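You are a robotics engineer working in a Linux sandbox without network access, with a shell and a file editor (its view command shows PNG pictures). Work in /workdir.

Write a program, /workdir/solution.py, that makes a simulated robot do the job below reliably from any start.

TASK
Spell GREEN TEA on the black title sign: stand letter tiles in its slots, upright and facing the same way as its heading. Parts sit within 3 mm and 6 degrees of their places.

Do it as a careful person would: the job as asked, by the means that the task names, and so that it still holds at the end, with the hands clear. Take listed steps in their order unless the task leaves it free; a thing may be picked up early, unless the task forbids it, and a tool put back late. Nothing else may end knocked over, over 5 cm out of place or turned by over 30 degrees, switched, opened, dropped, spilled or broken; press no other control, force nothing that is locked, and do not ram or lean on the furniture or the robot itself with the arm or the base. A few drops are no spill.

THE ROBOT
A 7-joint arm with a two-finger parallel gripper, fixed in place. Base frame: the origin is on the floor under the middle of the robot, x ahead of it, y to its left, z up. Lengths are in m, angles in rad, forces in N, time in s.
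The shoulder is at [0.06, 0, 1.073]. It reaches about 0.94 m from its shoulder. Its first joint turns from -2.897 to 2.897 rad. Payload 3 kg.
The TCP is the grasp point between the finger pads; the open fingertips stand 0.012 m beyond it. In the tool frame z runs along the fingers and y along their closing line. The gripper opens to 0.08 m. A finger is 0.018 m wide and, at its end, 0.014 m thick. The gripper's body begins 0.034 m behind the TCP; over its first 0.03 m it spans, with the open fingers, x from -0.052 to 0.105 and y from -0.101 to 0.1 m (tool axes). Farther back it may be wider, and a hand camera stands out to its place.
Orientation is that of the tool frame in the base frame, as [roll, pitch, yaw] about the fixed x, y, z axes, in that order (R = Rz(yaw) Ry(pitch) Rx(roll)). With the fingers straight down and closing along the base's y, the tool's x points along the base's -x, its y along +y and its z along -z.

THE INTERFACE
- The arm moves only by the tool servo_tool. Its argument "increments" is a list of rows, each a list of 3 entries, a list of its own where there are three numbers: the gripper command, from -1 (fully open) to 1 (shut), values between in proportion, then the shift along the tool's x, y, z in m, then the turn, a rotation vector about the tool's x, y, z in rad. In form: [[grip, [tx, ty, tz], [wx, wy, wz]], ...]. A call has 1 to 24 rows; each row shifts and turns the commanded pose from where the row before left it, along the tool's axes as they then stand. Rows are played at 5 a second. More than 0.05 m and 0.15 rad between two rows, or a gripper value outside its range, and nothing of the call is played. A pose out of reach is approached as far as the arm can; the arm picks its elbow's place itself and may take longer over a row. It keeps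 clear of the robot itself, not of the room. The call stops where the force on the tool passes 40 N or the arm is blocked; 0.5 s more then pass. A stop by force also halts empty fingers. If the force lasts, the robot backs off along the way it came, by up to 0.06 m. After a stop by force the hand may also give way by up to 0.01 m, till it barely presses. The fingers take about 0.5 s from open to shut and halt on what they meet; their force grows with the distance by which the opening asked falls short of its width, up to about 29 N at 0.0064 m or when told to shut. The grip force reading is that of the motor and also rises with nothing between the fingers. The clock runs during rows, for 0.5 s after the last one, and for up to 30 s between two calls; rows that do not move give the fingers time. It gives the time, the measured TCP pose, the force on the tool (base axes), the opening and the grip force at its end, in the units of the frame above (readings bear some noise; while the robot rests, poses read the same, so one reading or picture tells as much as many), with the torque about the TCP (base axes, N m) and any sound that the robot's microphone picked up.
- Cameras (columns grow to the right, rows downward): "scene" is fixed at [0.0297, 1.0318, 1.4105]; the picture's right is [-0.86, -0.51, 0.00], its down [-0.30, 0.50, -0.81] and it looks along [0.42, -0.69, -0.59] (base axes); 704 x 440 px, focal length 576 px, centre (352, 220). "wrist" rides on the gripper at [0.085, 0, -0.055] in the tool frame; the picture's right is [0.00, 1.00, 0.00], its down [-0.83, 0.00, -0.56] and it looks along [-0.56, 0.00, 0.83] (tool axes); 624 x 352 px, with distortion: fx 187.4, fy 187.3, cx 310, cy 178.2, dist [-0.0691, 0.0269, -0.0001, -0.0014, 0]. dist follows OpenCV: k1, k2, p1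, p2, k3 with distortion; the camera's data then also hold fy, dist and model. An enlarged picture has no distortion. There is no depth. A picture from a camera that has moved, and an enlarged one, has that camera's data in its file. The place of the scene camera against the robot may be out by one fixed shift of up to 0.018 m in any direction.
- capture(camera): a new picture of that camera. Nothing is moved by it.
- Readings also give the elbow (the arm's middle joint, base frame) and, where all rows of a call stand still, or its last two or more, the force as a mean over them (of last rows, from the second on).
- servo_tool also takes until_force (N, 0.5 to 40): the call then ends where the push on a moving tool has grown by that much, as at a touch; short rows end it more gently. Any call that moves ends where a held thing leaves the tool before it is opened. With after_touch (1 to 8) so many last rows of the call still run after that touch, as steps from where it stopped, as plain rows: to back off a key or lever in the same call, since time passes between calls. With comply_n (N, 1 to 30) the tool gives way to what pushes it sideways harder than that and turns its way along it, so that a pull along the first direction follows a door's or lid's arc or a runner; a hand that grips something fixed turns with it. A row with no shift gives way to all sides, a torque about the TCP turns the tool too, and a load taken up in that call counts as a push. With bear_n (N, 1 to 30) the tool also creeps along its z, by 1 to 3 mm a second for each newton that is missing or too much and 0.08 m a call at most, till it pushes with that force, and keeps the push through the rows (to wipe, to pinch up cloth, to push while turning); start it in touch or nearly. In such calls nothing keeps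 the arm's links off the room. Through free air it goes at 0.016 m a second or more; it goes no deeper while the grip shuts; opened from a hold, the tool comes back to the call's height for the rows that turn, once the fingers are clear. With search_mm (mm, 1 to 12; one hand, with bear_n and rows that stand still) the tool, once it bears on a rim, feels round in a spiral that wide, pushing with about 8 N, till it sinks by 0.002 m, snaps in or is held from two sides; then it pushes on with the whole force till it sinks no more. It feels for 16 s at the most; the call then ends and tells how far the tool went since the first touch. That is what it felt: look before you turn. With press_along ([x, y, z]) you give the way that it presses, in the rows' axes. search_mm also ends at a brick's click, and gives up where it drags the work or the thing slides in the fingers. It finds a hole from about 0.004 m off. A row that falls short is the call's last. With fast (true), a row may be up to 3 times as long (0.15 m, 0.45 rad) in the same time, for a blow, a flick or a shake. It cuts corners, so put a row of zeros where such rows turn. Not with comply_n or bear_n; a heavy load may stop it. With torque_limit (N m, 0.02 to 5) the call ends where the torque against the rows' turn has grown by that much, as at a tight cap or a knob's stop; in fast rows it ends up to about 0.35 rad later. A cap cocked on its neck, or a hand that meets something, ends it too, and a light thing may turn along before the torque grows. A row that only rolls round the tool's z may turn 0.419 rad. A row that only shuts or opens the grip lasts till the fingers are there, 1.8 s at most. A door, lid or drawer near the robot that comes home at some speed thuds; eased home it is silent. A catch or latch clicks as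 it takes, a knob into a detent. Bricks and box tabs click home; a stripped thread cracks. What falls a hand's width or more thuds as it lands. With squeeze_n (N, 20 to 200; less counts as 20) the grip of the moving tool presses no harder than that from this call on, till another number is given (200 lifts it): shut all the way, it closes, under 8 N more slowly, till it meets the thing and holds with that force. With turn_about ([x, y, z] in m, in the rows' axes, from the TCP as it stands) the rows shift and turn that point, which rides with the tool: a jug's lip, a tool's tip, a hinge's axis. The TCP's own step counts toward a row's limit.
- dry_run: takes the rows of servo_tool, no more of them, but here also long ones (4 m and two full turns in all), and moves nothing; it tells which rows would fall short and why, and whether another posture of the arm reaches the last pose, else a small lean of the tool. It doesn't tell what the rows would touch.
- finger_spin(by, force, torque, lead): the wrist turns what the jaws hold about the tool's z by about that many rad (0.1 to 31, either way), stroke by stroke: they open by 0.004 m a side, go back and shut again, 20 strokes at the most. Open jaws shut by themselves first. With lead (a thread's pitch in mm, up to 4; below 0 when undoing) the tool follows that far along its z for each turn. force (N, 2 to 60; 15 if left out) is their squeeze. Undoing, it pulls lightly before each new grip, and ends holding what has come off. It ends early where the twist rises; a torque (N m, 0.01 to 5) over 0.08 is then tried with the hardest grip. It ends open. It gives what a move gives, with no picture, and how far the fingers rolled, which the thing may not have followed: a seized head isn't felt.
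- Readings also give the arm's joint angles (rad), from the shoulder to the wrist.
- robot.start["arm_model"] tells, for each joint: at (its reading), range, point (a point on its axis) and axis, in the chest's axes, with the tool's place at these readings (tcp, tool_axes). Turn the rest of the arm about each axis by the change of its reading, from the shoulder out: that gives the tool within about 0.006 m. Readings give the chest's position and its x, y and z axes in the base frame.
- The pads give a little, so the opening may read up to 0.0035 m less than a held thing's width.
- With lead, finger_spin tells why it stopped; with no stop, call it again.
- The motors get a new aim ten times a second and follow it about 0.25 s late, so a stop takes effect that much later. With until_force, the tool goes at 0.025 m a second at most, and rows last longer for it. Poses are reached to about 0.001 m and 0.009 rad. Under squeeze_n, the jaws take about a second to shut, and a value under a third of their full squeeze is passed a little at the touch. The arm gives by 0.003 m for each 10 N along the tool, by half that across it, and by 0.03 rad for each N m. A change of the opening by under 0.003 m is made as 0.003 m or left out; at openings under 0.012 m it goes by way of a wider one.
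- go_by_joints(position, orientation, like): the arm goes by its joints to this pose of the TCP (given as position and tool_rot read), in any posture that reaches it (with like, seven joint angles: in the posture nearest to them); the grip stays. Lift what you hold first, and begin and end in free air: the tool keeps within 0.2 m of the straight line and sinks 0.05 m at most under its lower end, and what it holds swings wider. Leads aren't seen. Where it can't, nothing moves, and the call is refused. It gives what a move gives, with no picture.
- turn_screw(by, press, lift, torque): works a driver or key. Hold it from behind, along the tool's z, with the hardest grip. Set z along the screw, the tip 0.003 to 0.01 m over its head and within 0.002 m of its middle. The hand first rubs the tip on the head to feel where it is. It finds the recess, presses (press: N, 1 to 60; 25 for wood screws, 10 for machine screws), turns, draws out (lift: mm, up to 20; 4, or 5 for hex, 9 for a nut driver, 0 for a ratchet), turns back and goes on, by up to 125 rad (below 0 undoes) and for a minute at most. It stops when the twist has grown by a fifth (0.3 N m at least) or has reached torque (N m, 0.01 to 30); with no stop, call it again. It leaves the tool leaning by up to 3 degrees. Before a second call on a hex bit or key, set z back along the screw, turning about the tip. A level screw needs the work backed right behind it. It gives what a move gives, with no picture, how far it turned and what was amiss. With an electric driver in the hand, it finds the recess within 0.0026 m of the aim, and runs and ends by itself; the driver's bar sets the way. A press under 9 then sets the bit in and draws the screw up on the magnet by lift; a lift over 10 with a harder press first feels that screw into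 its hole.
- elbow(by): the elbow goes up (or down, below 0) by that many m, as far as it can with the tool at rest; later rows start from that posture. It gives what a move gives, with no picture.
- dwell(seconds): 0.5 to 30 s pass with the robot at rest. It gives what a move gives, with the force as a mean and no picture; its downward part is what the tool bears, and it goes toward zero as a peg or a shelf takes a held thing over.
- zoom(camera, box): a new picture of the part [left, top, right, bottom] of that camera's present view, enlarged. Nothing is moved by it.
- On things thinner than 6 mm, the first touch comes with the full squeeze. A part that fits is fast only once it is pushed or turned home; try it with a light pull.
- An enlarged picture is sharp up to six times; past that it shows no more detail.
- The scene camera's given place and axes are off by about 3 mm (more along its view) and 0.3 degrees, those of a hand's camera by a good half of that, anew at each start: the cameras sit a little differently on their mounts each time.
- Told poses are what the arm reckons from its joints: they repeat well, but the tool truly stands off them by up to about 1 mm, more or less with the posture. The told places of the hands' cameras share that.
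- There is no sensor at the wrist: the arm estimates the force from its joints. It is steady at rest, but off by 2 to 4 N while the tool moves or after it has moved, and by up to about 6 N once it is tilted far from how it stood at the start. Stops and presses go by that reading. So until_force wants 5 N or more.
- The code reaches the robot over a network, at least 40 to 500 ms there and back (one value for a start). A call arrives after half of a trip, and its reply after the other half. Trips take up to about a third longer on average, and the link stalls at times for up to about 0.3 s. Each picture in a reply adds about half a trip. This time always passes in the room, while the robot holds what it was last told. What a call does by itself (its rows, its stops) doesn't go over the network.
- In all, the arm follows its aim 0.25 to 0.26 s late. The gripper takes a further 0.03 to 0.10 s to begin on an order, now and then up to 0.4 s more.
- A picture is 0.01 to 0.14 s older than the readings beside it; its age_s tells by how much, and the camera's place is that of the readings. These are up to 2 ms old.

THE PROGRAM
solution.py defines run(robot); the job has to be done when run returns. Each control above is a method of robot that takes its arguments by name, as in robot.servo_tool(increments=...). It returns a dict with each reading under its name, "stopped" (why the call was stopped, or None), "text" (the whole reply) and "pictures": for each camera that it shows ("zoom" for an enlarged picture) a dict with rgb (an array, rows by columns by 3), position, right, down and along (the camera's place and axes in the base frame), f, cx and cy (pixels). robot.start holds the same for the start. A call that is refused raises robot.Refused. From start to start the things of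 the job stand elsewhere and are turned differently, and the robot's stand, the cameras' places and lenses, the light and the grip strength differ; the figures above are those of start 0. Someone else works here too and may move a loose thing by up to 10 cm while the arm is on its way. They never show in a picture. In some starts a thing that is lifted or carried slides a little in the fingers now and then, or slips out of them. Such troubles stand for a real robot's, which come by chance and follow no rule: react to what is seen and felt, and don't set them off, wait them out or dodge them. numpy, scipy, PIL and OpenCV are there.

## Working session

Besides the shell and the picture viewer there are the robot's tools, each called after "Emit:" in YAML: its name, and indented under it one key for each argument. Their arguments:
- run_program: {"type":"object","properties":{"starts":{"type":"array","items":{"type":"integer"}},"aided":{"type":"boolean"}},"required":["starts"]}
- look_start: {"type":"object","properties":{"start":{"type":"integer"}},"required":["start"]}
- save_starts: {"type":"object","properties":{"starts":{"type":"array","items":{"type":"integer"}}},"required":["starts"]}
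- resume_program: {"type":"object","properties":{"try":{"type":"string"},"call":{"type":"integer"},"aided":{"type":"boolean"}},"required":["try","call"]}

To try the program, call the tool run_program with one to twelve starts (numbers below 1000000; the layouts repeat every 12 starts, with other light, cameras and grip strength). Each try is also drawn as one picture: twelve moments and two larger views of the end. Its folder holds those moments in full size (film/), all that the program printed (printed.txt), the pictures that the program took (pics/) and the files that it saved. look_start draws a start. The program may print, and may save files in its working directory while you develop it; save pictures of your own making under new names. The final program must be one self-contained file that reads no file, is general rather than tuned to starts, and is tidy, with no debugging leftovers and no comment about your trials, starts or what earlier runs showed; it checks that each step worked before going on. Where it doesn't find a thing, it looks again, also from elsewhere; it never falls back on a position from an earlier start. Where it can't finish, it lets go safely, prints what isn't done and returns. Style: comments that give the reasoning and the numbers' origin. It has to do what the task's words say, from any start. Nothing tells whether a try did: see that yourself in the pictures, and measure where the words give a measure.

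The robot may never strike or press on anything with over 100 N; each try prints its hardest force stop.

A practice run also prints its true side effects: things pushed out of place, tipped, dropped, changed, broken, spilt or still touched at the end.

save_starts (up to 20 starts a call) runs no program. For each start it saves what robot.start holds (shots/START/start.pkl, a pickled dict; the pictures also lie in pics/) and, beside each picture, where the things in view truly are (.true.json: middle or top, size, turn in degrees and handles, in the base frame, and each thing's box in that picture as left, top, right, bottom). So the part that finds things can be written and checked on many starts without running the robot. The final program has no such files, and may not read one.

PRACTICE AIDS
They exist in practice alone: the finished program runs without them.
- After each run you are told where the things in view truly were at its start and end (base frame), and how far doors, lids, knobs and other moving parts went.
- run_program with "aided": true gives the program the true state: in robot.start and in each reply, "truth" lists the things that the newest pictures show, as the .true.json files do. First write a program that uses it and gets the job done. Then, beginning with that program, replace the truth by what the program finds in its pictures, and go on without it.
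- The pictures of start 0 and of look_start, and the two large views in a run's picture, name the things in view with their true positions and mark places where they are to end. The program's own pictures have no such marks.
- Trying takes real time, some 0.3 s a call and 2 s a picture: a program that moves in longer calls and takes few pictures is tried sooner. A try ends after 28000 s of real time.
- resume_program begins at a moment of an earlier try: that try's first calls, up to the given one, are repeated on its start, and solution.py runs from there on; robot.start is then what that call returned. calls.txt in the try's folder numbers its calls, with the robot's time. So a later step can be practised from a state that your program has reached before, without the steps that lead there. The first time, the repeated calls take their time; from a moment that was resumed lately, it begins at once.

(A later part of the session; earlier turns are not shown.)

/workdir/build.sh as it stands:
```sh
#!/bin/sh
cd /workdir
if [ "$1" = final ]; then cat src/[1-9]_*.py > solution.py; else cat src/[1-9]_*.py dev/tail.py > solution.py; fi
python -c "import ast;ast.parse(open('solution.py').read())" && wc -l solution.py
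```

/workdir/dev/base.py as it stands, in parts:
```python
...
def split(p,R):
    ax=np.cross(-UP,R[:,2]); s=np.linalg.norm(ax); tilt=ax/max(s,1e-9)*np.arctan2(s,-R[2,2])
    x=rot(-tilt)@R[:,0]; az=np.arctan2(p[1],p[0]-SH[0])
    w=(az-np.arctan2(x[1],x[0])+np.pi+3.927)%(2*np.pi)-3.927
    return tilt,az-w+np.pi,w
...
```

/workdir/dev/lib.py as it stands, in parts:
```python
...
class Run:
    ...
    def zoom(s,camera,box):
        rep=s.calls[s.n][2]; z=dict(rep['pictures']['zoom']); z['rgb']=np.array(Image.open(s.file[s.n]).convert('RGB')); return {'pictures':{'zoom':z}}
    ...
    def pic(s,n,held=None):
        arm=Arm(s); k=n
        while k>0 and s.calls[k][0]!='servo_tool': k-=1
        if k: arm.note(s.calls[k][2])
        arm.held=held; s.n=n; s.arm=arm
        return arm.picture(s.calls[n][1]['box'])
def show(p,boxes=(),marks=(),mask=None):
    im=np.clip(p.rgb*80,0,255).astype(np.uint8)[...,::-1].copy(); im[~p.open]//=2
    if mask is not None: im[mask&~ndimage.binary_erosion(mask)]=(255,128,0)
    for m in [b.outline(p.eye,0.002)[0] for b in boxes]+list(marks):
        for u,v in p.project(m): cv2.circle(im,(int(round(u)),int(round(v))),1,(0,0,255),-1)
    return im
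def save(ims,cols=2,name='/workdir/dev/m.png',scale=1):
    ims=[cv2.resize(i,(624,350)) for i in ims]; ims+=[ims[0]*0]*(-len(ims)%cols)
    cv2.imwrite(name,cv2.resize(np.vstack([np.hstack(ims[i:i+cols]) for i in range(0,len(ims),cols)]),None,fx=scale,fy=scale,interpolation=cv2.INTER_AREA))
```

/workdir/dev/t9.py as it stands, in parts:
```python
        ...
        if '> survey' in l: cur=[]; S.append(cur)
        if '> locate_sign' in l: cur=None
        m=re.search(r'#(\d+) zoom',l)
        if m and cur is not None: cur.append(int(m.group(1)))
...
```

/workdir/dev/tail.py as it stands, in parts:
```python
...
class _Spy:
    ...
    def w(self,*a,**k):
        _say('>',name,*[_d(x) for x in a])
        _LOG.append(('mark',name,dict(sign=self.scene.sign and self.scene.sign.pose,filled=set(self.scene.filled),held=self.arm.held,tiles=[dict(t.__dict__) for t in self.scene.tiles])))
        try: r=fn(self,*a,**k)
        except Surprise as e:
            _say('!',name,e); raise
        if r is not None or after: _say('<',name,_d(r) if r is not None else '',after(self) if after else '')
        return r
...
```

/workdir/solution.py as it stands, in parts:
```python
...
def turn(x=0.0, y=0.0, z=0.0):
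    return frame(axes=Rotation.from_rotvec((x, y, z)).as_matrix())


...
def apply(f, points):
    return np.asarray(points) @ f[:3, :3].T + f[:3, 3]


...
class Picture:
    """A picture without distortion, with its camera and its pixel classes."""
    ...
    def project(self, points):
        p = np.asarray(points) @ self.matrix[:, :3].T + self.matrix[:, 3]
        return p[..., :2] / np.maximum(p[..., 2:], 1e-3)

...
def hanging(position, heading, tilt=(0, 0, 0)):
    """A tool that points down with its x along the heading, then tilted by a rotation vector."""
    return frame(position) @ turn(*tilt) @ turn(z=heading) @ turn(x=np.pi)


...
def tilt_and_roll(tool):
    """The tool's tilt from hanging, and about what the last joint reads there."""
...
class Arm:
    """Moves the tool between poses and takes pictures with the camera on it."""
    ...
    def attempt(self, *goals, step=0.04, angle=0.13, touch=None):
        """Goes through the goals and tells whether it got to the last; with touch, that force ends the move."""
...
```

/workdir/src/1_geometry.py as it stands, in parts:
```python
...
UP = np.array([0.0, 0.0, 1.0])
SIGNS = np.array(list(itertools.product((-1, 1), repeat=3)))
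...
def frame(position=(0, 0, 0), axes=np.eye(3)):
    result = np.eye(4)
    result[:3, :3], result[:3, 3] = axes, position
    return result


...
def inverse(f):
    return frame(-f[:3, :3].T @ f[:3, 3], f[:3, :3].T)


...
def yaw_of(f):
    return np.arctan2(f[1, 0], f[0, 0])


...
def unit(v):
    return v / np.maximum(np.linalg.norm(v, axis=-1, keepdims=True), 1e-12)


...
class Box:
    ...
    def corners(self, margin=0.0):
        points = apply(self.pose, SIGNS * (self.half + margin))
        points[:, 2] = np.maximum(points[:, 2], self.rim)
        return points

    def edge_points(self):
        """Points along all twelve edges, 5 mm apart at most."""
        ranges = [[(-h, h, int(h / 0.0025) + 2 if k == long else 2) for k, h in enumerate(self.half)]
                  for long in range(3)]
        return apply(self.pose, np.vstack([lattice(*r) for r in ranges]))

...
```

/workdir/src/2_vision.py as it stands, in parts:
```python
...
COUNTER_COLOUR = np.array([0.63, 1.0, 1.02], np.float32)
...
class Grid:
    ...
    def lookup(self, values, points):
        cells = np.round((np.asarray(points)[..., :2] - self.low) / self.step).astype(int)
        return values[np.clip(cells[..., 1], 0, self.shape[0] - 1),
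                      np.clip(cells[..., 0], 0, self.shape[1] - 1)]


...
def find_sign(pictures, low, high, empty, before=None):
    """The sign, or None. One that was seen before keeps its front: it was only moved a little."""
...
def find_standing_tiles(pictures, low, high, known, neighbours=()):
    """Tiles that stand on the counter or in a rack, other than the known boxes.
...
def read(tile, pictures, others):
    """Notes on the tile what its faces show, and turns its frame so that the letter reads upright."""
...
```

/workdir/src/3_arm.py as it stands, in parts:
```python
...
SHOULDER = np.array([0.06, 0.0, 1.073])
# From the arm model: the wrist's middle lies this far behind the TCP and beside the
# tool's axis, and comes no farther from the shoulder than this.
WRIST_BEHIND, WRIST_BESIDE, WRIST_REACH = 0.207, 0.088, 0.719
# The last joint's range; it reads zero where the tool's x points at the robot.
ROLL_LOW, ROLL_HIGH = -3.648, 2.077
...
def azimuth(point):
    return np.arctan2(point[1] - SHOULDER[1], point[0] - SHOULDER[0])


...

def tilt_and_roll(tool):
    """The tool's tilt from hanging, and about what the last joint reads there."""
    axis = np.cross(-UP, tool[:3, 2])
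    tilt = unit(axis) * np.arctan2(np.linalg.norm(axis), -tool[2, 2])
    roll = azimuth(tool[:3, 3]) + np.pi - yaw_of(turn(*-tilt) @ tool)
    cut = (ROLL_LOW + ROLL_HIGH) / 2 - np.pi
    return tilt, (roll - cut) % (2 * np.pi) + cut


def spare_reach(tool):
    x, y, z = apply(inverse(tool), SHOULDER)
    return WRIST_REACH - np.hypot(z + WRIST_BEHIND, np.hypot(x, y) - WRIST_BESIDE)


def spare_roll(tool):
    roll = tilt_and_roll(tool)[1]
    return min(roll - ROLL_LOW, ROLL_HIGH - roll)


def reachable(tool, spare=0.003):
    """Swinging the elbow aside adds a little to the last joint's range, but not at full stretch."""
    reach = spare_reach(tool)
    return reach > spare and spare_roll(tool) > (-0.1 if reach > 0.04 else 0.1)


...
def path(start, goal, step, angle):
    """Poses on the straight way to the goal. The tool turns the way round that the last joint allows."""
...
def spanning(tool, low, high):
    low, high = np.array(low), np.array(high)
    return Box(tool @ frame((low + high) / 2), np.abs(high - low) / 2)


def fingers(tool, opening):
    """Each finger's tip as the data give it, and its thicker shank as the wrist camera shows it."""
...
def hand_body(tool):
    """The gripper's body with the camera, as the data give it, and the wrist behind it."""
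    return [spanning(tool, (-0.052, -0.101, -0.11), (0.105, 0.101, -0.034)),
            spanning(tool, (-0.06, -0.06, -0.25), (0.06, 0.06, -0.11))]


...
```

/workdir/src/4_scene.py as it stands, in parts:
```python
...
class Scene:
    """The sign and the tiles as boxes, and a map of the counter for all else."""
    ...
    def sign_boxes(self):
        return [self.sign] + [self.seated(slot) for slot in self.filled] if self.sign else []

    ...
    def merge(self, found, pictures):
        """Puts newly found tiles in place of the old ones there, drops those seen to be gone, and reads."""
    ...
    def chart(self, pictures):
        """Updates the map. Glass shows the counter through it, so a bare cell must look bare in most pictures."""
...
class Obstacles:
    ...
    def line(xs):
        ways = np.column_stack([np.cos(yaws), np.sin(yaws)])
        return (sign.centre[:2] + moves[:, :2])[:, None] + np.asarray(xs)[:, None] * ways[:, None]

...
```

```bash
cd /workdir && ./build.sh && cat > dev/v.py <<'EOF'
exec(open('/workdir/dev/lib.py').read())
r=Run(sys.argv[1]); ns=[int(a) for a in sys.argv[2:]]
save([show(r.pic(n)) for n in ns],2)
EOF
ls runs/011_start7 runs/011_start8 runs/011_start9 | head -40; python dev/v.py 011_start7 67 69 133 143
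```

```text
1548 solution.py
runs/011_start7:
calls.txt
film
film.png
log.pkl
pics
printed.txt
solution.py
trace.txt

runs/011_start8:
calls.txt
film
film.png
log.pkl
pics
printed.txt
solution.py
trace.txt

runs/011_start9:
calls.txt
film
film.png
log.pkl
pics
printed.txt
solution.py
trace.txtTraceback (most recent call last):
  File "/workdir/dev/v.py", line 3, in <module>
    save([show(r.pic(n)) for n in ns],2)
               ~~~~~^^^
  File "<string>", line 27, in pic
KeyError: 'box'
```

View /workdir/dev/m.png

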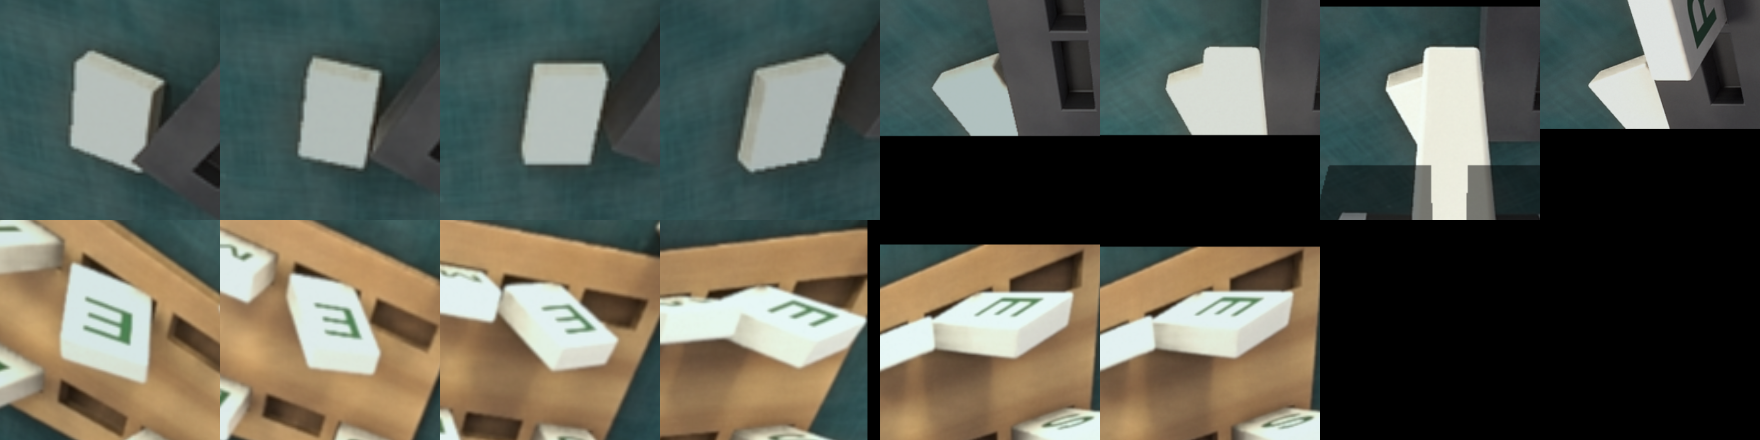

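```bash
cd /workdir && cat > dev/exp_hand.py <<'EOF'

def run(robot):
    import pickle
    arm=Arm(robot); out=[]
    P=Picture(robot.start['pictures']['scene'])
    spot=np.array([0.36,0.42,1.02])
    b=np.arctan2(*(P.eye-spot)[1::-1])
    for h,lean in ((b,0),(b+np.pi/2,0),(b+np.pi,0),(b+np.pi/2,1.2),(b+np.pi/2,-0.6)):
        tool=hanging(spot,h)@turn(y=lean)
        print(arm.attempt(tool),np.round(arm.joints,2),round(tilt_and_roll(tool)[1],2))
        uv=P.project(apply(arm.pose,[0.0,0,-0.09]))
        box=[int(uv[0]-170),int(uv[1]-106),int(uv[0]+170),int(uv[1]+106)]
        z=robot.zoom(camera='scene',box=box)['pictures']['zoom']
        out.append((arm.pose,z,arm.joints))
    pickle.dump((out,robot.start['arm_model']),open('hand.pkl','wb'))
EOF
cat src/[1-9]_*.py dev/exp_hand.py > solution.py
```

```text
(no output)
```

Emit:
run_program:
  starts: [0]
  aided: true

```text
start 0: the program crashed; ended at 3 s after 2 calls; force stops 0; side effects: none; picture: runs/012_start0/film.png
truly, at the start (base frame, m): title sign middle [0.586, 0.529, 0.818], turned -79.0 degrees; letter g tile middle [0.816, 0.279, 0.829], turned 126.0 degrees; letter r tile middle [0.353, 0.69, 0.836], turned -51.0 degrees; letter e tile middle [0.294, 0.642, 0.836], turned -51.0 degrees; letter e tile middle [0.383, 0.653, 0.836], turned -51.0 degrees; letter n tile middle [0.74, 0.194, 0.836], turned -48.0 degrees; letter t tile middle [0.264, 0.678, 0.836], turned -51.0 degrees; letter e tile middle [0.734, 0.315, 0.836], turned -48.0 degrees; letter a tile middle [0.72, 0.152, 0.829], turned 124.0 degrees; letter m tile middle [0.324, 0.605, 0.836], turned -51.0 degrees; oak letter rack middle [0.324, 0.666, 0.808], turned -51.0 degrees; letter s tile middle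 [0.323, 0.726, 0.836], turned -51.0 degrees
truly, at the end (base frame, m): title sign middle [0.586, 0.529, 0.818], turned -79.0 degrees; letter g tile middle [0.816, 0.279, 0.829], turned 126.0 degrees; letter r tile middle [0.353, 0.69, 0.836], turned -51.0 degrees; letter e tile middle [0.294, 0.642, 0.836], turned -51.0 degrees; letter e tile middle [0.383, 0.653, 0.836], turned -51.0 degrees; letter n tile middle [0.74, 0.194, 0.836], turned -48.0 degrees; letter t tile middle [0.264, 0.678, 0.836], turned -51.0 degrees; letter e tile middle [0.734, 0.315, 0.836], turned -48.0 degrees; letter a tile middle [0.72, 0.152, 0.829], turned 124.0 degrees; letter m tile middle [0.324, 0.605, 0.836], turned -51.0 degrees; oak letter rack middle [0.324, 0.666, 0.808], turned -51.0 degrees; letter s tile middle [0.323, 0.726, 0.836], turned -51.0 degrees; letter k tile middle [0.709, 0.229, 0.836], turned -48.0 degrees
True [ 1.08 -0.03 -0.13  2.25 -0.    0.92  2.03] 2.03
Traceback (most recent call last):
  File "solution.py", line 1491, in run
    z=robot.zoom(camera='scene',box=box)['pictures']['zoom']
      ~~~~~~~~~~^^^^^^^^^^^^^^^^^^^^^^^^
Refused: -14 is not a number from 0 to 440
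```

```bash
cd /workdir && sed -i 's/spot=np.array(\[0.36,0.42,1.02\])/spot=np.array([0.36,0.45,0.97])/; s/box=\[int(uv\[0\]-170).*/top=int(max(0,uv[1]-106)); box=[int(uv[0]-170),top,int(uv[0]+170),top+212]/' dev/exp_hand.py && cat src/[1-9]_*.py dev/exp_hand.py > solution.py
```

```text
(no output)
```

Emit:
run_program:
  starts: [0]
  aided: true

```text
start 0: the program ran to its end; ended at 19 s after 10 calls; force stops 0; side effects: none; picture: runs/013_start0/film.png
truly, at the start (base frame, m): title sign middle [0.586, 0.529, 0.818], turned -79.0 degrees; letter g tile middle [0.816, 0.279, 0.829], turned 126.0 degrees; letter r tile middle [0.353, 0.69, 0.836], turned -51.0 degrees; letter e tile middle [0.294, 0.642, 0.836], turned -51.0 degrees; letter e tile middle [0.383, 0.653, 0.836], turned -51.0 degrees; letter n tile middle [0.74, 0.194, 0.836], turned -48.0 degrees; letter t tile middle [0.264, 0.678, 0.836], turned -51.0 degrees; letter e tile middle [0.734, 0.315, 0.836], turned -48.0 degrees; letter a tile middle [0.72, 0.152, 0.829], turned 124.0 degrees; letter m tile middle [0.324, 0.605, 0.836], turned -51.0 degrees; oak letter rack middle [0.324, 0.666, 0.808], turned -51.0 degrees; letter s tile middle [0.323, 0.726, 0.836], turned -51.0 degrees
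truly, at the end (base frame, m): title sign middle [0.586, 0.529, 0.818], turned -79.0 degrees; letter g tile middle [0.816, 0.279, 0.829], turned 126.0 degrees; letter r tile middle [0.353, 0.69, 0.836], turned -51.0 degrees; letter e tile middle [0.294, 0.642, 0.836], turned -51.0 degrees; letter e tile middle [0.383, 0.653, 0.836], turned -51.0 degrees; letter n tile middle [0.74, 0.194, 0.836], turned -48.0 degrees; letter t tile middle [0.264, 0.678, 0.836], turned -51.0 degrees; letter e tile middle [0.734, 0.315, 0.836], turned -48.0 degrees; letter a tile middle [0.72, 0.152, 0.829], turned 124.0 degrees; letter m tile middle [0.324, 0.605, 0.836], turned -51.0 degrees; oak letter rack middle [0.324, 0.666, 0.808], turned -51.0 degrees; letter s tile middle [0.323, 0.726, 0.836], turned -51.0 degrees; bottle cap middle [0.354, 0.869, 0.916], turned -35.0 degrees; letter k tile middle [0.709, 0.229, 0.836], turned -48.0 degrees; bitters bottle middle [0.354, 0.869, 0.865], turned -35.0 degrees
True [ 1.11  0.11 -0.13  2.22  0.02  0.81  2.03] 2.04
True [ 0.99  0.11 -0.01  2.22 -0.    0.82  0.47] 0.47
True [ 0.88  0.11  0.1   2.21 -0.02  0.82 -1.09] -1.1
True [ 0.91  0.89 -0.12  1.11  0.44  2.3   0.34] 0.47
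True [ 1.2   0.02 -0.27  2.45 -1.13  0.25  1.47] 0.47
```

```bash
cd /workdir && cat > dev/u.py <<'EOF'
exec(open('/workdir/dev/lib.py').read())
out,model=pickle.load(open('/workdir/runs/013_start0/hand.pkl','rb'))
print(model)
ims=[]
for pose,z,q in out:
    p=Picture(z); im=z['rgb'][...,::-1].copy()
    for b in hand_body(pose):
        for u,v in p.project(b.edge_points()): cv2.circle(im,(int(u),int(v)),1,(0,0,255),-1)
    ims.append(im)
save(ims,3)
EOF
python dev/u.py
```

```text
{'at': [1.36415, -0.06632, 0.03491, 1.93033, 0.00175, 1.27688, 1.39801], 'range': [[-2.86234, 2.86234], [-1.72788, 1.72788], [-2.86234, 2.86234], [0.10472, 3.03687], [-2.86234, 2.86234], [-0.57596, 3.12414], [-3.64774, 2.07694]], 'point': [[0.06, 0.0, 0.0], [0.06, 0.0, 0.0], [0.0557, -0.0205, 0.3153], [0.0698, 0.0606, 0.3208], [0.1368, 0.4463, 0.2887], [0.1368, 0.4463, 0.2887], [0.152, 0.533, 0.1818]], 'axis': [[0.0, 0.0, 1.0], [-0.9787, 0.2052, 0.0], [-0.0136, -0.0648, 0.9978], [-0.9853, 0.1711, -0.0023], [0.1644, 0.9431, -0.2891], [-0.9852, 0.1716, -0.0006], [0.0007, 0.0004, -1.0]], 'slides': [False, False, False, False, False, False, False], 'tcp': [0.1521, 0.5331, 0.0818], 'tool_axes': [[-1.0, -0.0003, -0.0007], [-0.0003, 1.0, 0.0004], [0.0007, 0.0004, -1.0]]}
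```

View /workdir/dev/m.png

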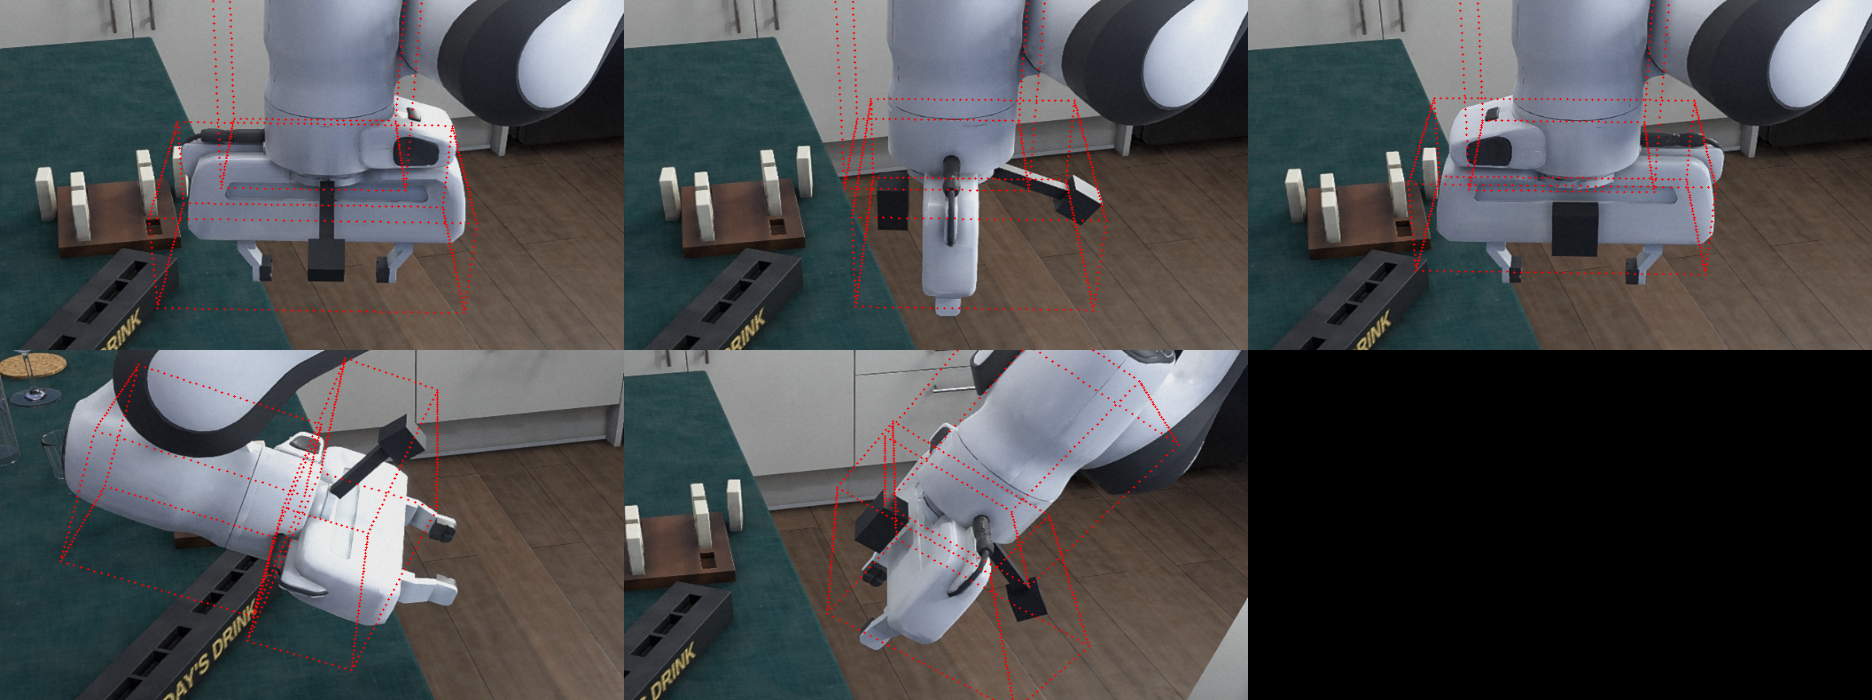

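```bash
cd /workdir && cat > dev/u.py <<'EOF'
exec(open('/workdir/dev/lib.py').read())
out,model=pickle.load(open('/workdir/runs/013_start0/hand.pkl','rb'))
def body(tool):
    return [spanning(tool,(-0.024,-0.101,-0.11),(0.024,0.101,-0.034)),
      spanning(tool,(0.02,-0.016,-0.1),(0.105,0.016,-0.046)),
      spanning(tool,(-0.052,-0.016,-0.1),(-0.02,0.016,-0.058)),
      spanning(tool,(-0.05,-0.09,-0.15),(0.05,0.09,-0.1)),
      spanning(tool,(-0.05,-0.05,-0.29),(0.05,0.05,-0.15))]
ims=[]
for pose,z,q in out[:4]:
    p=Picture(z); im=cv2.resize(z['rgb'][...,::-1],None,fx=2,fy=2,interpolation=cv2.INTER_CUBIC)
    for b,c in zip(body(pose)+fingers(pose,0.08),[(0,0,255),(0,255,0),(0,255,255),(255,0,255),(255,0,0)]+[(0,128,255)]*4):
        uv=2*p.project(b.corners())+0.5
        for i,j in itertools.combinations(range(8),2):
            if (SIGNS[i]!=SIGNS[j]).sum()==1: cv2.line(im,tuple(uv[i].astype(int)),tuple(uv[j].astype(int)),c,1,cv2.LINE_AA)
    ims.append(im[:, 150:-150])
print(ims[0].shape)
cv2.imwrite('dev/m.png',cv2.resize(np.vstack([np.hstack(ims[:2]),np.hstack(ims[2:])]),None,fx=0.7,fy=0.7,interpolation=cv2.INTER_AREA))
EOF
python dev/u.py
```

```text
(880, 1108, 3)
```

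View /workdir/dev/m.png

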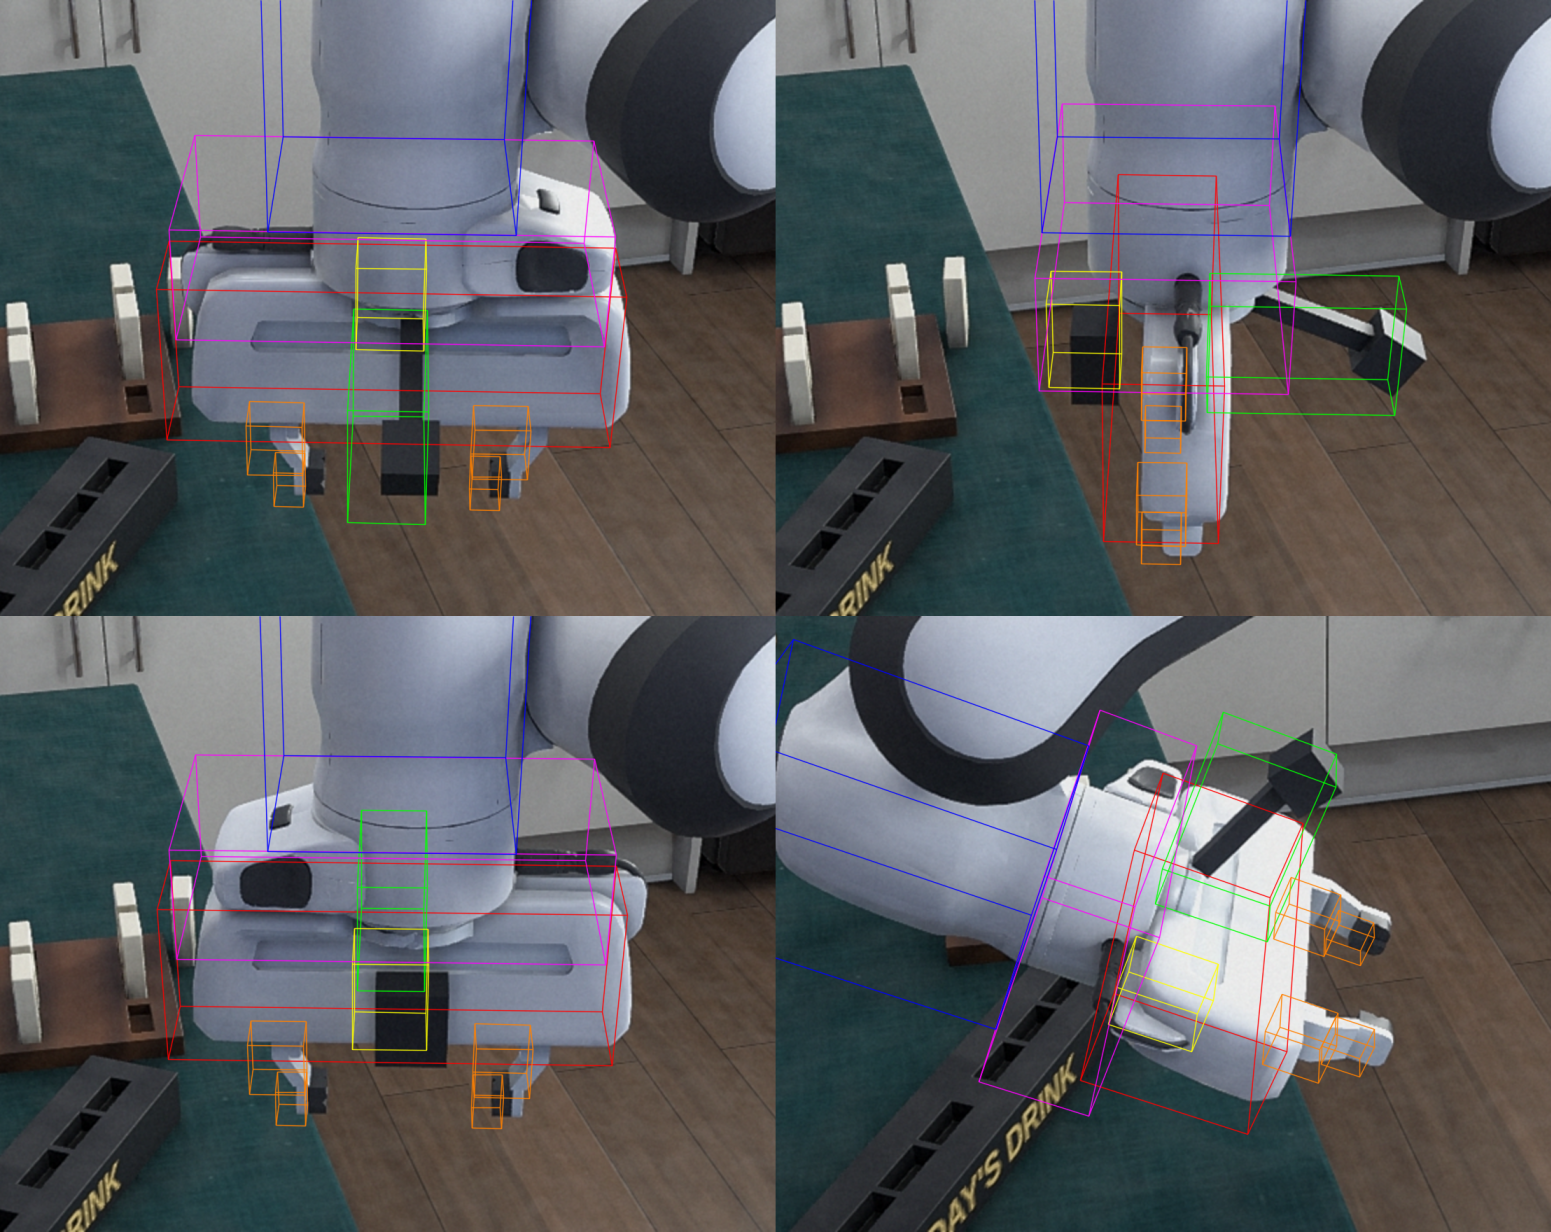

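```bash
cd /workdir && python - <<'EOF'
import re
p='src/3_arm.py'; s=open(p).read()
s=s.replace('''# From the arm model: the wrist's middle lies this far behind the TCP and beside the
# tool's axis, and comes no farther from the shoulder than this.
WRIST_BEHIND, WRIST_BESIDE, WRIST_REACH = 0.207, 0.088, 0.719
''','''# From the arm model: the lengths from joint to joint, how far the forearm's axis points
# below that line, and how far the wrist's middle lies behind the TCP and beside the tool's axis.
UPPER_ARM, FOREARM, FOREARM_DIP = 0.3265, 0.3925, 0.212
WRIST_BEHIND, WRIST_BESIDE = 0.207, 0.088
''')
s=s.replace('''def tilt_and_roll(tool):
    """The tool's tilt from hanging, and about what the last joint reads there."""
    axis = np.cross(-UP, tool[:3, 2])
    tilt = unit(axis) * np.arctan2(np.linalg.norm(axis), -tool[2, 2])
    roll = azimuth(tool[:3, 3]) + np.pi - yaw_of(turn(*-tilt) @ tool)
    cut = (ROLL_LOW + ROLL_HIGH) / 2 - np.pi
    return tilt, (roll - cut) % (2 * np.pi) + cut


def spare_reach(tool):
    x, y, z = apply(inverse(tool), SHOULDER)
    return WRIST_REACH - np.hypot(z + WRIST_BEHIND, np.hypot(x, y) - WRIST_BESIDE)


def spare_roll(tool):
    roll = tilt_and_roll(tool)[1]
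    return min(roll - ROLL_LOW, ROLL_HIGH - roll)


def reachable(tool, spare=0.003):
    """Swinging the elbow aside adds a little to the last joint's range, but not at full stretch."""
    reach = spare_reach(tool)
    return reach > spare and spare_roll(tool) > (-0.1 if reach > 0.04 else 0.1)
''','''def nearest_turn(angle, to):
    return (angle - to + np.pi) % (2 * np.pi) + to - np.pi


def wrist_angles(tool):
    """What the last two joints read with the elbow up. The first is zero with the tool in line with the forearm."""
    axis = tool[:3, 2]
    behind = tool[:3, 3] - WRIST_BEHIND * axis - SHOULDER
    forearm = unit(behind * (1, 1, 0))
    for _ in range(4):
        x, y, z = behind - WRIST_BESIDE * unit(forearm - (forearm @ axis) * axis)
        length = np.linalg.norm((x, y, z))
        cosine = np.clip((length ** 2 + FOREARM ** 2 - UPPER_ARM ** 2) / (2 * length * FOREARM), -1, 1)
        pitch = np.arcsin(z / length) - np.arccos(cosine) - FOREARM_DIP
        forearm = np.append(np.cos(pitch) * unit(np.array((x, y))), np.sin(pitch))
    x, y, z = forearm @ tool[:3, :3]
    return np.arctan2(np.hypot(x, y), z), nearest_turn(np.arctan2(y, -x), (ROLL_LOW + ROLL_HIGH) / 2)


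def tilt_and_roll(tool):
    """The tool's tilt from hanging, and what the last joint reads once that tilt is taken out."""
    axis = np.cross(-UP, tool[:3, 2])
    tilt = unit(axis) * np.arctan2(np.linalg.norm(axis), -tool[2, 2])
    roll = azimuth(tool[:3, 3]) + np.pi - yaw_of(turn(*-tilt) @ tool)
    return tilt, nearest_turn(roll, wrist_angles(tool)[1])


def spare_reach(tool):
    x, y, z = apply(inverse(tool), SHOULDER)
    return UPPER_ARM + FOREARM - np.hypot(z + WRIST_BEHIND, np.hypot(x, y) - WRIST_BESIDE)


def spare_roll(tool):
    """How far the last joint is from its stops. With the wrist nearly straight it swings about, and has nothing to spare."""
    bend, roll = wrist_angles(tool)
    return min(roll - ROLL_LOW, ROLL_HIGH - roll, 2 * (bend - 0.4))


def reachable(tool):
    """Swinging the elbow aside adds a little to the last joint's range, but not at full stretch."""
    reach = spare_reach(tool)
    return reach > 0.003 and spare_roll(tool) > (-0.1 if reach > 0.04 else 0.1)
''')
s=s.replace('''    """The gripper's body with the camera, as the data give it, and the wrist behind it."""
    return [spanning(tool, (-0.052, -0.101, -0.11), (0.105, 0.101, -0.034)),
            spanning(tool, (-0.06, -0.06, -0.25), (0.06, 0.06, -0.11))]''','''    """The gripper's housing, the camera's mount across it, and the wrist.

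    The outer sizes are given; the scene camera shows how little of that span is filled.
    """
    return [spanning(tool, (-0.027, -0.102, -0.15), (0.027, 0.102, -0.034)),
            spanning(tool, (-0.052, -0.018, -0.1), (0.105, 0.018, -0.043)),
            spanning(tool, (-0.052, -0.052, -0.29), (0.052, 0.052, -0.09))]''')
open(p,'w').write(s)
EOF
cat > dev/u.py <<'EOF'
exec(open('/workdir/dev/lib.py').read())
out,model=pickle.load(open('/workdir/runs/013_start0/hand.pkl','rb'))
for pose,z,q in out: print(np.array(wrist_angles(pose)),q[5:],q[2])
E=[]
for n in ['010_start0','010_start1','010_start2','010_start3','011_start5','011_start10','011_start11']:
    r=Run(n)
    for k,(name,kw,rep) in r.calls.items():
        if name=='servo_tool':
            T=frame(rep['position'],Rotation.from_euler('xyz',rep['tool_rot']).as_matrix()); q=rep['joint angles']
            E.append([*(np.array(wrist_angles(T))-q[5:]),q[2],np.linalg.norm(tilt_and_roll(T)[0]),tilt_and_roll(T)[1]-q[6],q[5]])
E=np.array(E); 
for m in (abs(E[:,2])<0.1,(abs(E[:,2])<0.2)&(E[:,3]>0.2),E[:,3]>=0): print(m.sum(),np.abs(E[m]).max(0),E[m].std(0))
print(E[:,5].min())
EOF
python dev/u.py; grep -E "TRUTH|!|> (inspect|survey|work_on|slide|bring)|< work_on" runs/011_start9/trace.txt | cut -c1-150 | head -60
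```

```text
[0.81 2.04] [0.813, 2.026] -0.126
[0.82 0.47] [0.819, 0.469] -0.01
[ 0.82 -1.1 ] [0.82, -1.089] 0.103
[2.28 0.38] [2.299, 0.335] -0.122
[0.26 1.31] [0.248, 1.47] -0.271
370 [0.01 0.06 0.1  0.25 0.06 1.39] [0.   0.02 0.06 0.03 0.02 0.18]
13 [0.02 0.13 0.18 0.51 0.17 0.96] [0.   0.07 0.14 0.07 0.08 0.18]
1392 [0.09 0.32 0.9  0.51 0.32 1.39] [0.01 0.09 0.25 0.06 0.09 0.18]
0.473
   0.0       TRUTH letter e tile [0.344, 0.735, 0.836] -28.0 0
   0.0       TRUTH letter e tile [0.747, 0.347, 0.836] -65.0 0
   0.0 > survey
  22.9 > slide_sign [89] [5 6 7]
  46.7       TRUTH title sign [0.487, 0.596, 0.82] 77.0 1
  52.3       TRUTH title sign [0.495, 0.553, 0.82] 103.0 0
  55.2       TRUTH title sign [0.499, 0.531, 0.82] 114.0 0
  68.0 > work_on 7
  68.0 < work_on False 
  68.0 > work_on 6
  68.0 < work_on False 
  68.0 > work_on 5
  68.0 < work_on False 
  68.0 > survey
  97.3 > work_on 7
  97.3 > inspect Tile[E 0.86 (0.3456 0.7385 0.8336 yaw -29.8 tilt 0.0) rim 0.816]
 111.2 < work_on True 
 111.2 > work_on 7
 111.2 > inspect Tile[M 0.86 (0.3093 0.6711 0.8342 yaw -28.5 tilt 0.0) rim 0.816]
 115.7 < work_on True 
 115.7 > work_on 7
 115.7 > inspect Tile[E 0.88 (0.2679 0.6938 0.8346 yaw -28.3 tilt 0.0) rim 0.816]
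 120.6 < work_on True 
 120.6 > work_on 7
 120.6 > inspect Tile[R 0.89 (0.3040 0.7609 0.8344 yaw -27.8 tilt 0.0) rim 0.816]
 125.2 < work_on True 
 125.2 > work_on 7
 125.2 > inspect Tile[S 0.92 (0.2623 0.7833 0.8343 yaw -28.0 tilt 0.0) rim 0.816]
 130.0 < work_on True 
 130.0 > work_on 7
 130.0 > inspect Tile[T 0.93 (0.2264 0.7164 0.8335 yaw -27.4 tilt 0.0) rim 0.816]
 135.2 < work_on True 
 135.2 > work_on 7
 135.2 < work_on False 
 135.2 > work_on 6
 135.2 > inspect Tile[E 0.92 (0.2669 0.6906 0.8352 yaw -26.5 tilt 0.0) rim 0.816]
 162.7       TRUTH letter e tile [0.267, 0.691, 0.85] -28.0 0
 182.6       TRUTH letter e tile [0.453, 0.637, 0.851] 114.0 0
 187.3 < work_on True 
 187.3 > work_on 7
 187.3 < work_on False 
 187.3 > work_on 5
 187.3 > inspect Tile[T 0.99 (0.2253 0.7127 0.8353 yaw -28.6 tilt 0.0) rim 0.816]
 195.7 ! inspect a tile is not where it was
 195.7 ! work_on a tile is not where it was
 195.7 > survey
 227.3 > work_on 7
 227.3 < work_on False 
 227.3 > work_on 5
 227.3 > inspect Tile[T 0.99 (0.2253 0.7127 0.8353 yaw -28.6 tilt 0.0) rim 0.816]
 259.0       TRUTH letter t tile [0.226, 0.714, 0.851] -28.0 1
 276.5       TRUTH letter t tile [0.47, 0.597, 0.851] 114.0 1
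 281.4 < work_on True 
 281.4 > work_on 7
 281.4 < work_on False 
 281.4 > survey
 305.3 > work_on 7
 305.3 > inspect Tile[A 0.92 (0.6805 0.3167 0.8346 yaw -65.3 tilt 0.0) rim 0.816]
 333.3       TRUTH letter a tile [0.68, 0.316, 0.851] -64.0 0
 358.1       TRUTH letter a tile [0.438, 0.675, 0.851] 114.0 0
```

```bash
cd /workdir && cat > dev/u.py <<'EOF'
exec(open('/workdir/dev/lib.py').read())
r=Run('011_start9')
lines=open(r.dir+'/trace.txt').read().split('\n'); S=[];cur=None
for l in lines:
    if '> survey' in l: cur=[];S.append(cur)
    elif '> locate_sign' in l: cur=None
    m=re.search(r'#(\d+) zoom',l)
    if m and cur is not None: cur.append(int(m.group(1)))
print(S)
ims=[]
for ns in S[:2]:
    P=[r.pic(n) for n in ns]
    eyes=np.array([p.eye[:2] for p in P]); low,high=eyes.min(0)-0.45,eyes.max(0)+0.45
    sc=Scene(); sc.sign=find_sign(P,low,high,sc.empty)
    f=find_standing_tiles(P,low,high,sc.sign_boxes()); sc.merge(f,P); sc.chart(P)
    print(len(f),[(t.letter,round(float(sc.grid.lookup(sc.inset,t.centre)),3)) for t in f])
    for p in P[1:6:2]:
        raw=np.array(Image.open(r.file[ns[P.index(p)]]).convert('RGB')); print(np.median(raw[p.counter],0),p.counter.mean(),np.percentile(p.rgb.min(2),[99,99.9]))
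        ims.append(show(p,f,mask=p.bright))
save(ims,3)
EOF
python dev/u.py
```

```text
[[2, 4, 6, 8, 10, 12, 14, 17], [41, 44, 46, 48, 50, 52, 54, 56, 58, 60], [120, 122, 124, 126, 128, 130, 132, 135, 138, 141], [170, 172, 174, 176, 178, 180, 183, 186]]
0 []
[ 71. 120. 130.] 0.47628663003663 [1.96 1.99]
[ 75. 126. 134.] 0.6646245421245421 [1.93 1.93]
[ 71. 119. 126.] 0.5747344322344322 [1.97 2.01]
6 [('S', 0.177), ('E', 0.12), ('T', 0.103), ('E', 0.205), ('R', 0.191), ('M', 0.131)]
[ 69. 117. 127.] 0.4279029304029304 [2.02 2.03]
[ 68. 117. 125.] 0.6805677655677655 [2.06 2.06]
[ 64. 109. 116.] 0.7036721611721611 [2.07 2.1 ]
```

View /workdir/dev/m.png

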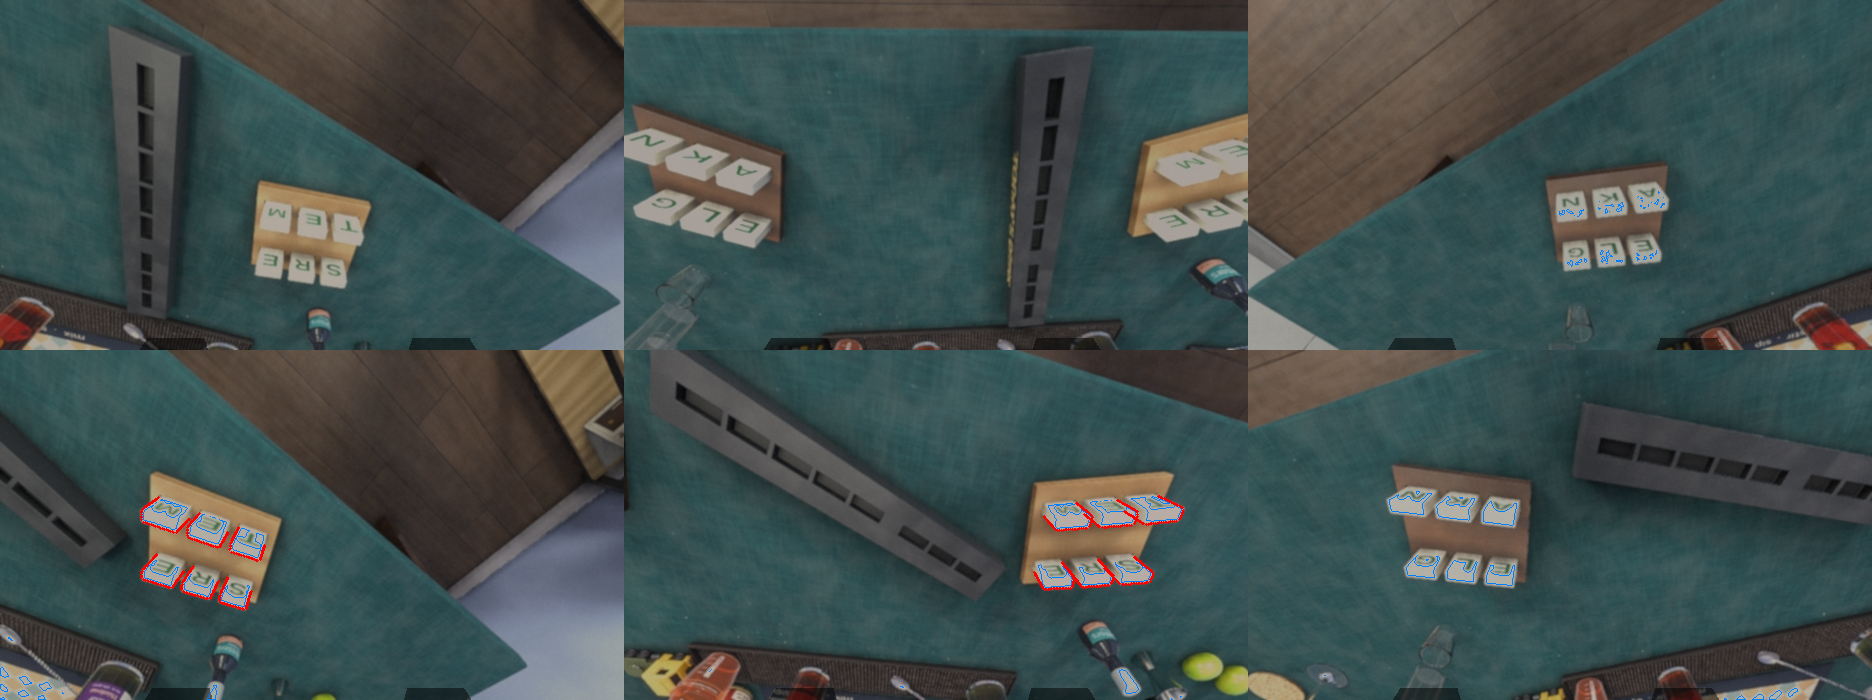

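```bash
cd /workdir && ls shots | tr '\n' ' '; cat > dev/u.py <<'EOF'
exec(open('/workdir/dev/lib.py').read())
for n in sorted(os.listdir('runs')):
    if n[:3] not in ('006','008','010','011') or not os.path.exists('runs/'+n+'/pics'): continue
    fs=sorted(glob.glob('runs/'+n+'/pics/*_zoom.png'),key=lambda f:int(os.path.basename(f).split('_')[0]))[:7]; o=[]
    for f in fs:
        raw=np.array(Image.open(f).convert('RGB')).astype(np.float32)+2
        r,g,b=cv2.split(cv2.GaussianBlur(raw,(0,0),1.2)); c=(r<0.79*g)&(b>0.85*g)&(b<1.22*g)&(g>25)&(g<190)
        if c.mean()<0.1: continue
        m=np.median(raw[c],0); w=cv2.GaussianBlur(raw,(0,0),1.5); k=w.min(2)>=np.percentile(w.min(2),99.8)
        o.append([*m,*np.median(w[k],0),np.median((w[k]*COUNTER_COLOUR/m).min(1))])
    if o: o=np.array(o); print(n,np.median(o,0)[:6].round(0),np.sort(o[:,6])[[0,len(o)//2,-1]])
EOF
python dev/u.py
```

```text
0 1 10 11 12 13 14 15 16 17 18 19 2 20 21 22 23 3 4 5 6 7 8 9 006_start0 [ 54.  90.  95. 256. 256. 256.] [2.56 2.75 2.95]
006_start1 [ 51.  78.  83. 252. 252. 248.] [2.97 3.03 3.25]
006_start10 [ 54.  84.  89. 246. 245. 241.] [2.63 2.76 2.85]
006_start11 [ 50.  75.  74. 239. 238. 230.] [3.01 3.09 3.21]
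006_start2 [ 63.  99. 102. 257. 257. 256.] [2.34 2.54 2.59]
006_start3 [ 67. 100. 106. 257. 257. 257.] [2.34 2.41 2.65]
006_start4 [ 51.  78.  78. 254. 248. 234.] [2.94 3.06 3.17]
006_start5 [ 55.  80.  77. 256. 256. 243.] [2.83 2.94 3.1 ]
006_start6 [ 65. 100.  99. 257. 257. 257.] [2.31 2.49 2.69]
006_start7 [ 62.  89.  89. 257. 243. 233.] [2.52 2.61 2.63]
006_start8 [ 50.  75.  76. 254. 246. 229.] [3.03 3.14 3.29]
006_start9 [ 63. 105. 114. 255. 256. 256.] [2.01 2.29 2.39]
008_start24 [ 58.  91.  92. 256. 256. 255.] [2.52 2.75 2.91]
008_start25 [ 56.  87.  87. 240. 245. 246.] [2.63 2.71 2.8 ]
008_start26 [ 62.  98. 105. 250. 256. 256.] [2.38 2.48 2.62]
008_start27 [ 69.  97.  93. 257. 257. 256.] [2.21 2.34 2.7 ]
008_start31 [ 55.  87.  87. 236. 243. 248.] [2.54 2.62 2.72]
008_start32 [ 52.  78.  76. 255. 246. 229.] [2.53 3.09 3.17]
008_start34 [ 57.  85.  84. 256. 256. 255.] [2.74 2.83 3.03]
008_start35 [ 56.  87.  94. 222. 222. 227.] [2.32 2.47 2.55]
010_start0 [ 65. 105. 112. 257. 257. 256.] [2.16 2.34 2.59]
010_start1 [ 58.  89.  93. 254. 256. 256.] [2.69 2.76 2.92]
010_start2 [ 63.  96. 100. 256. 257. 257.] [2.38 2.55 2.73]
010_start3 [ 74. 112. 117. 257. 257. 257.] [2.16 2.19 2.28]
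011_start10 [ 54.  84.  88. 247. 246. 242.] [2.74 2.81 2.85]
011_start11 [ 57.  86.  87. 242. 241. 240.] [2.43 2.67 2.74]
011_start5 [ 53.  78.  75. 256. 254. 233.] [2.88 3.04 3.32]
011_start7 [ 75. 106. 105. 257. 245. 235.] [2.07 2.16 2.24]
011_start8 [ 60.  89.  90. 257. 257. 257.] [2.49 2.7  2.79]
011_start9 [ 74. 123. 132. 256. 257. 256.] [1.86 1.98 2.05]
```

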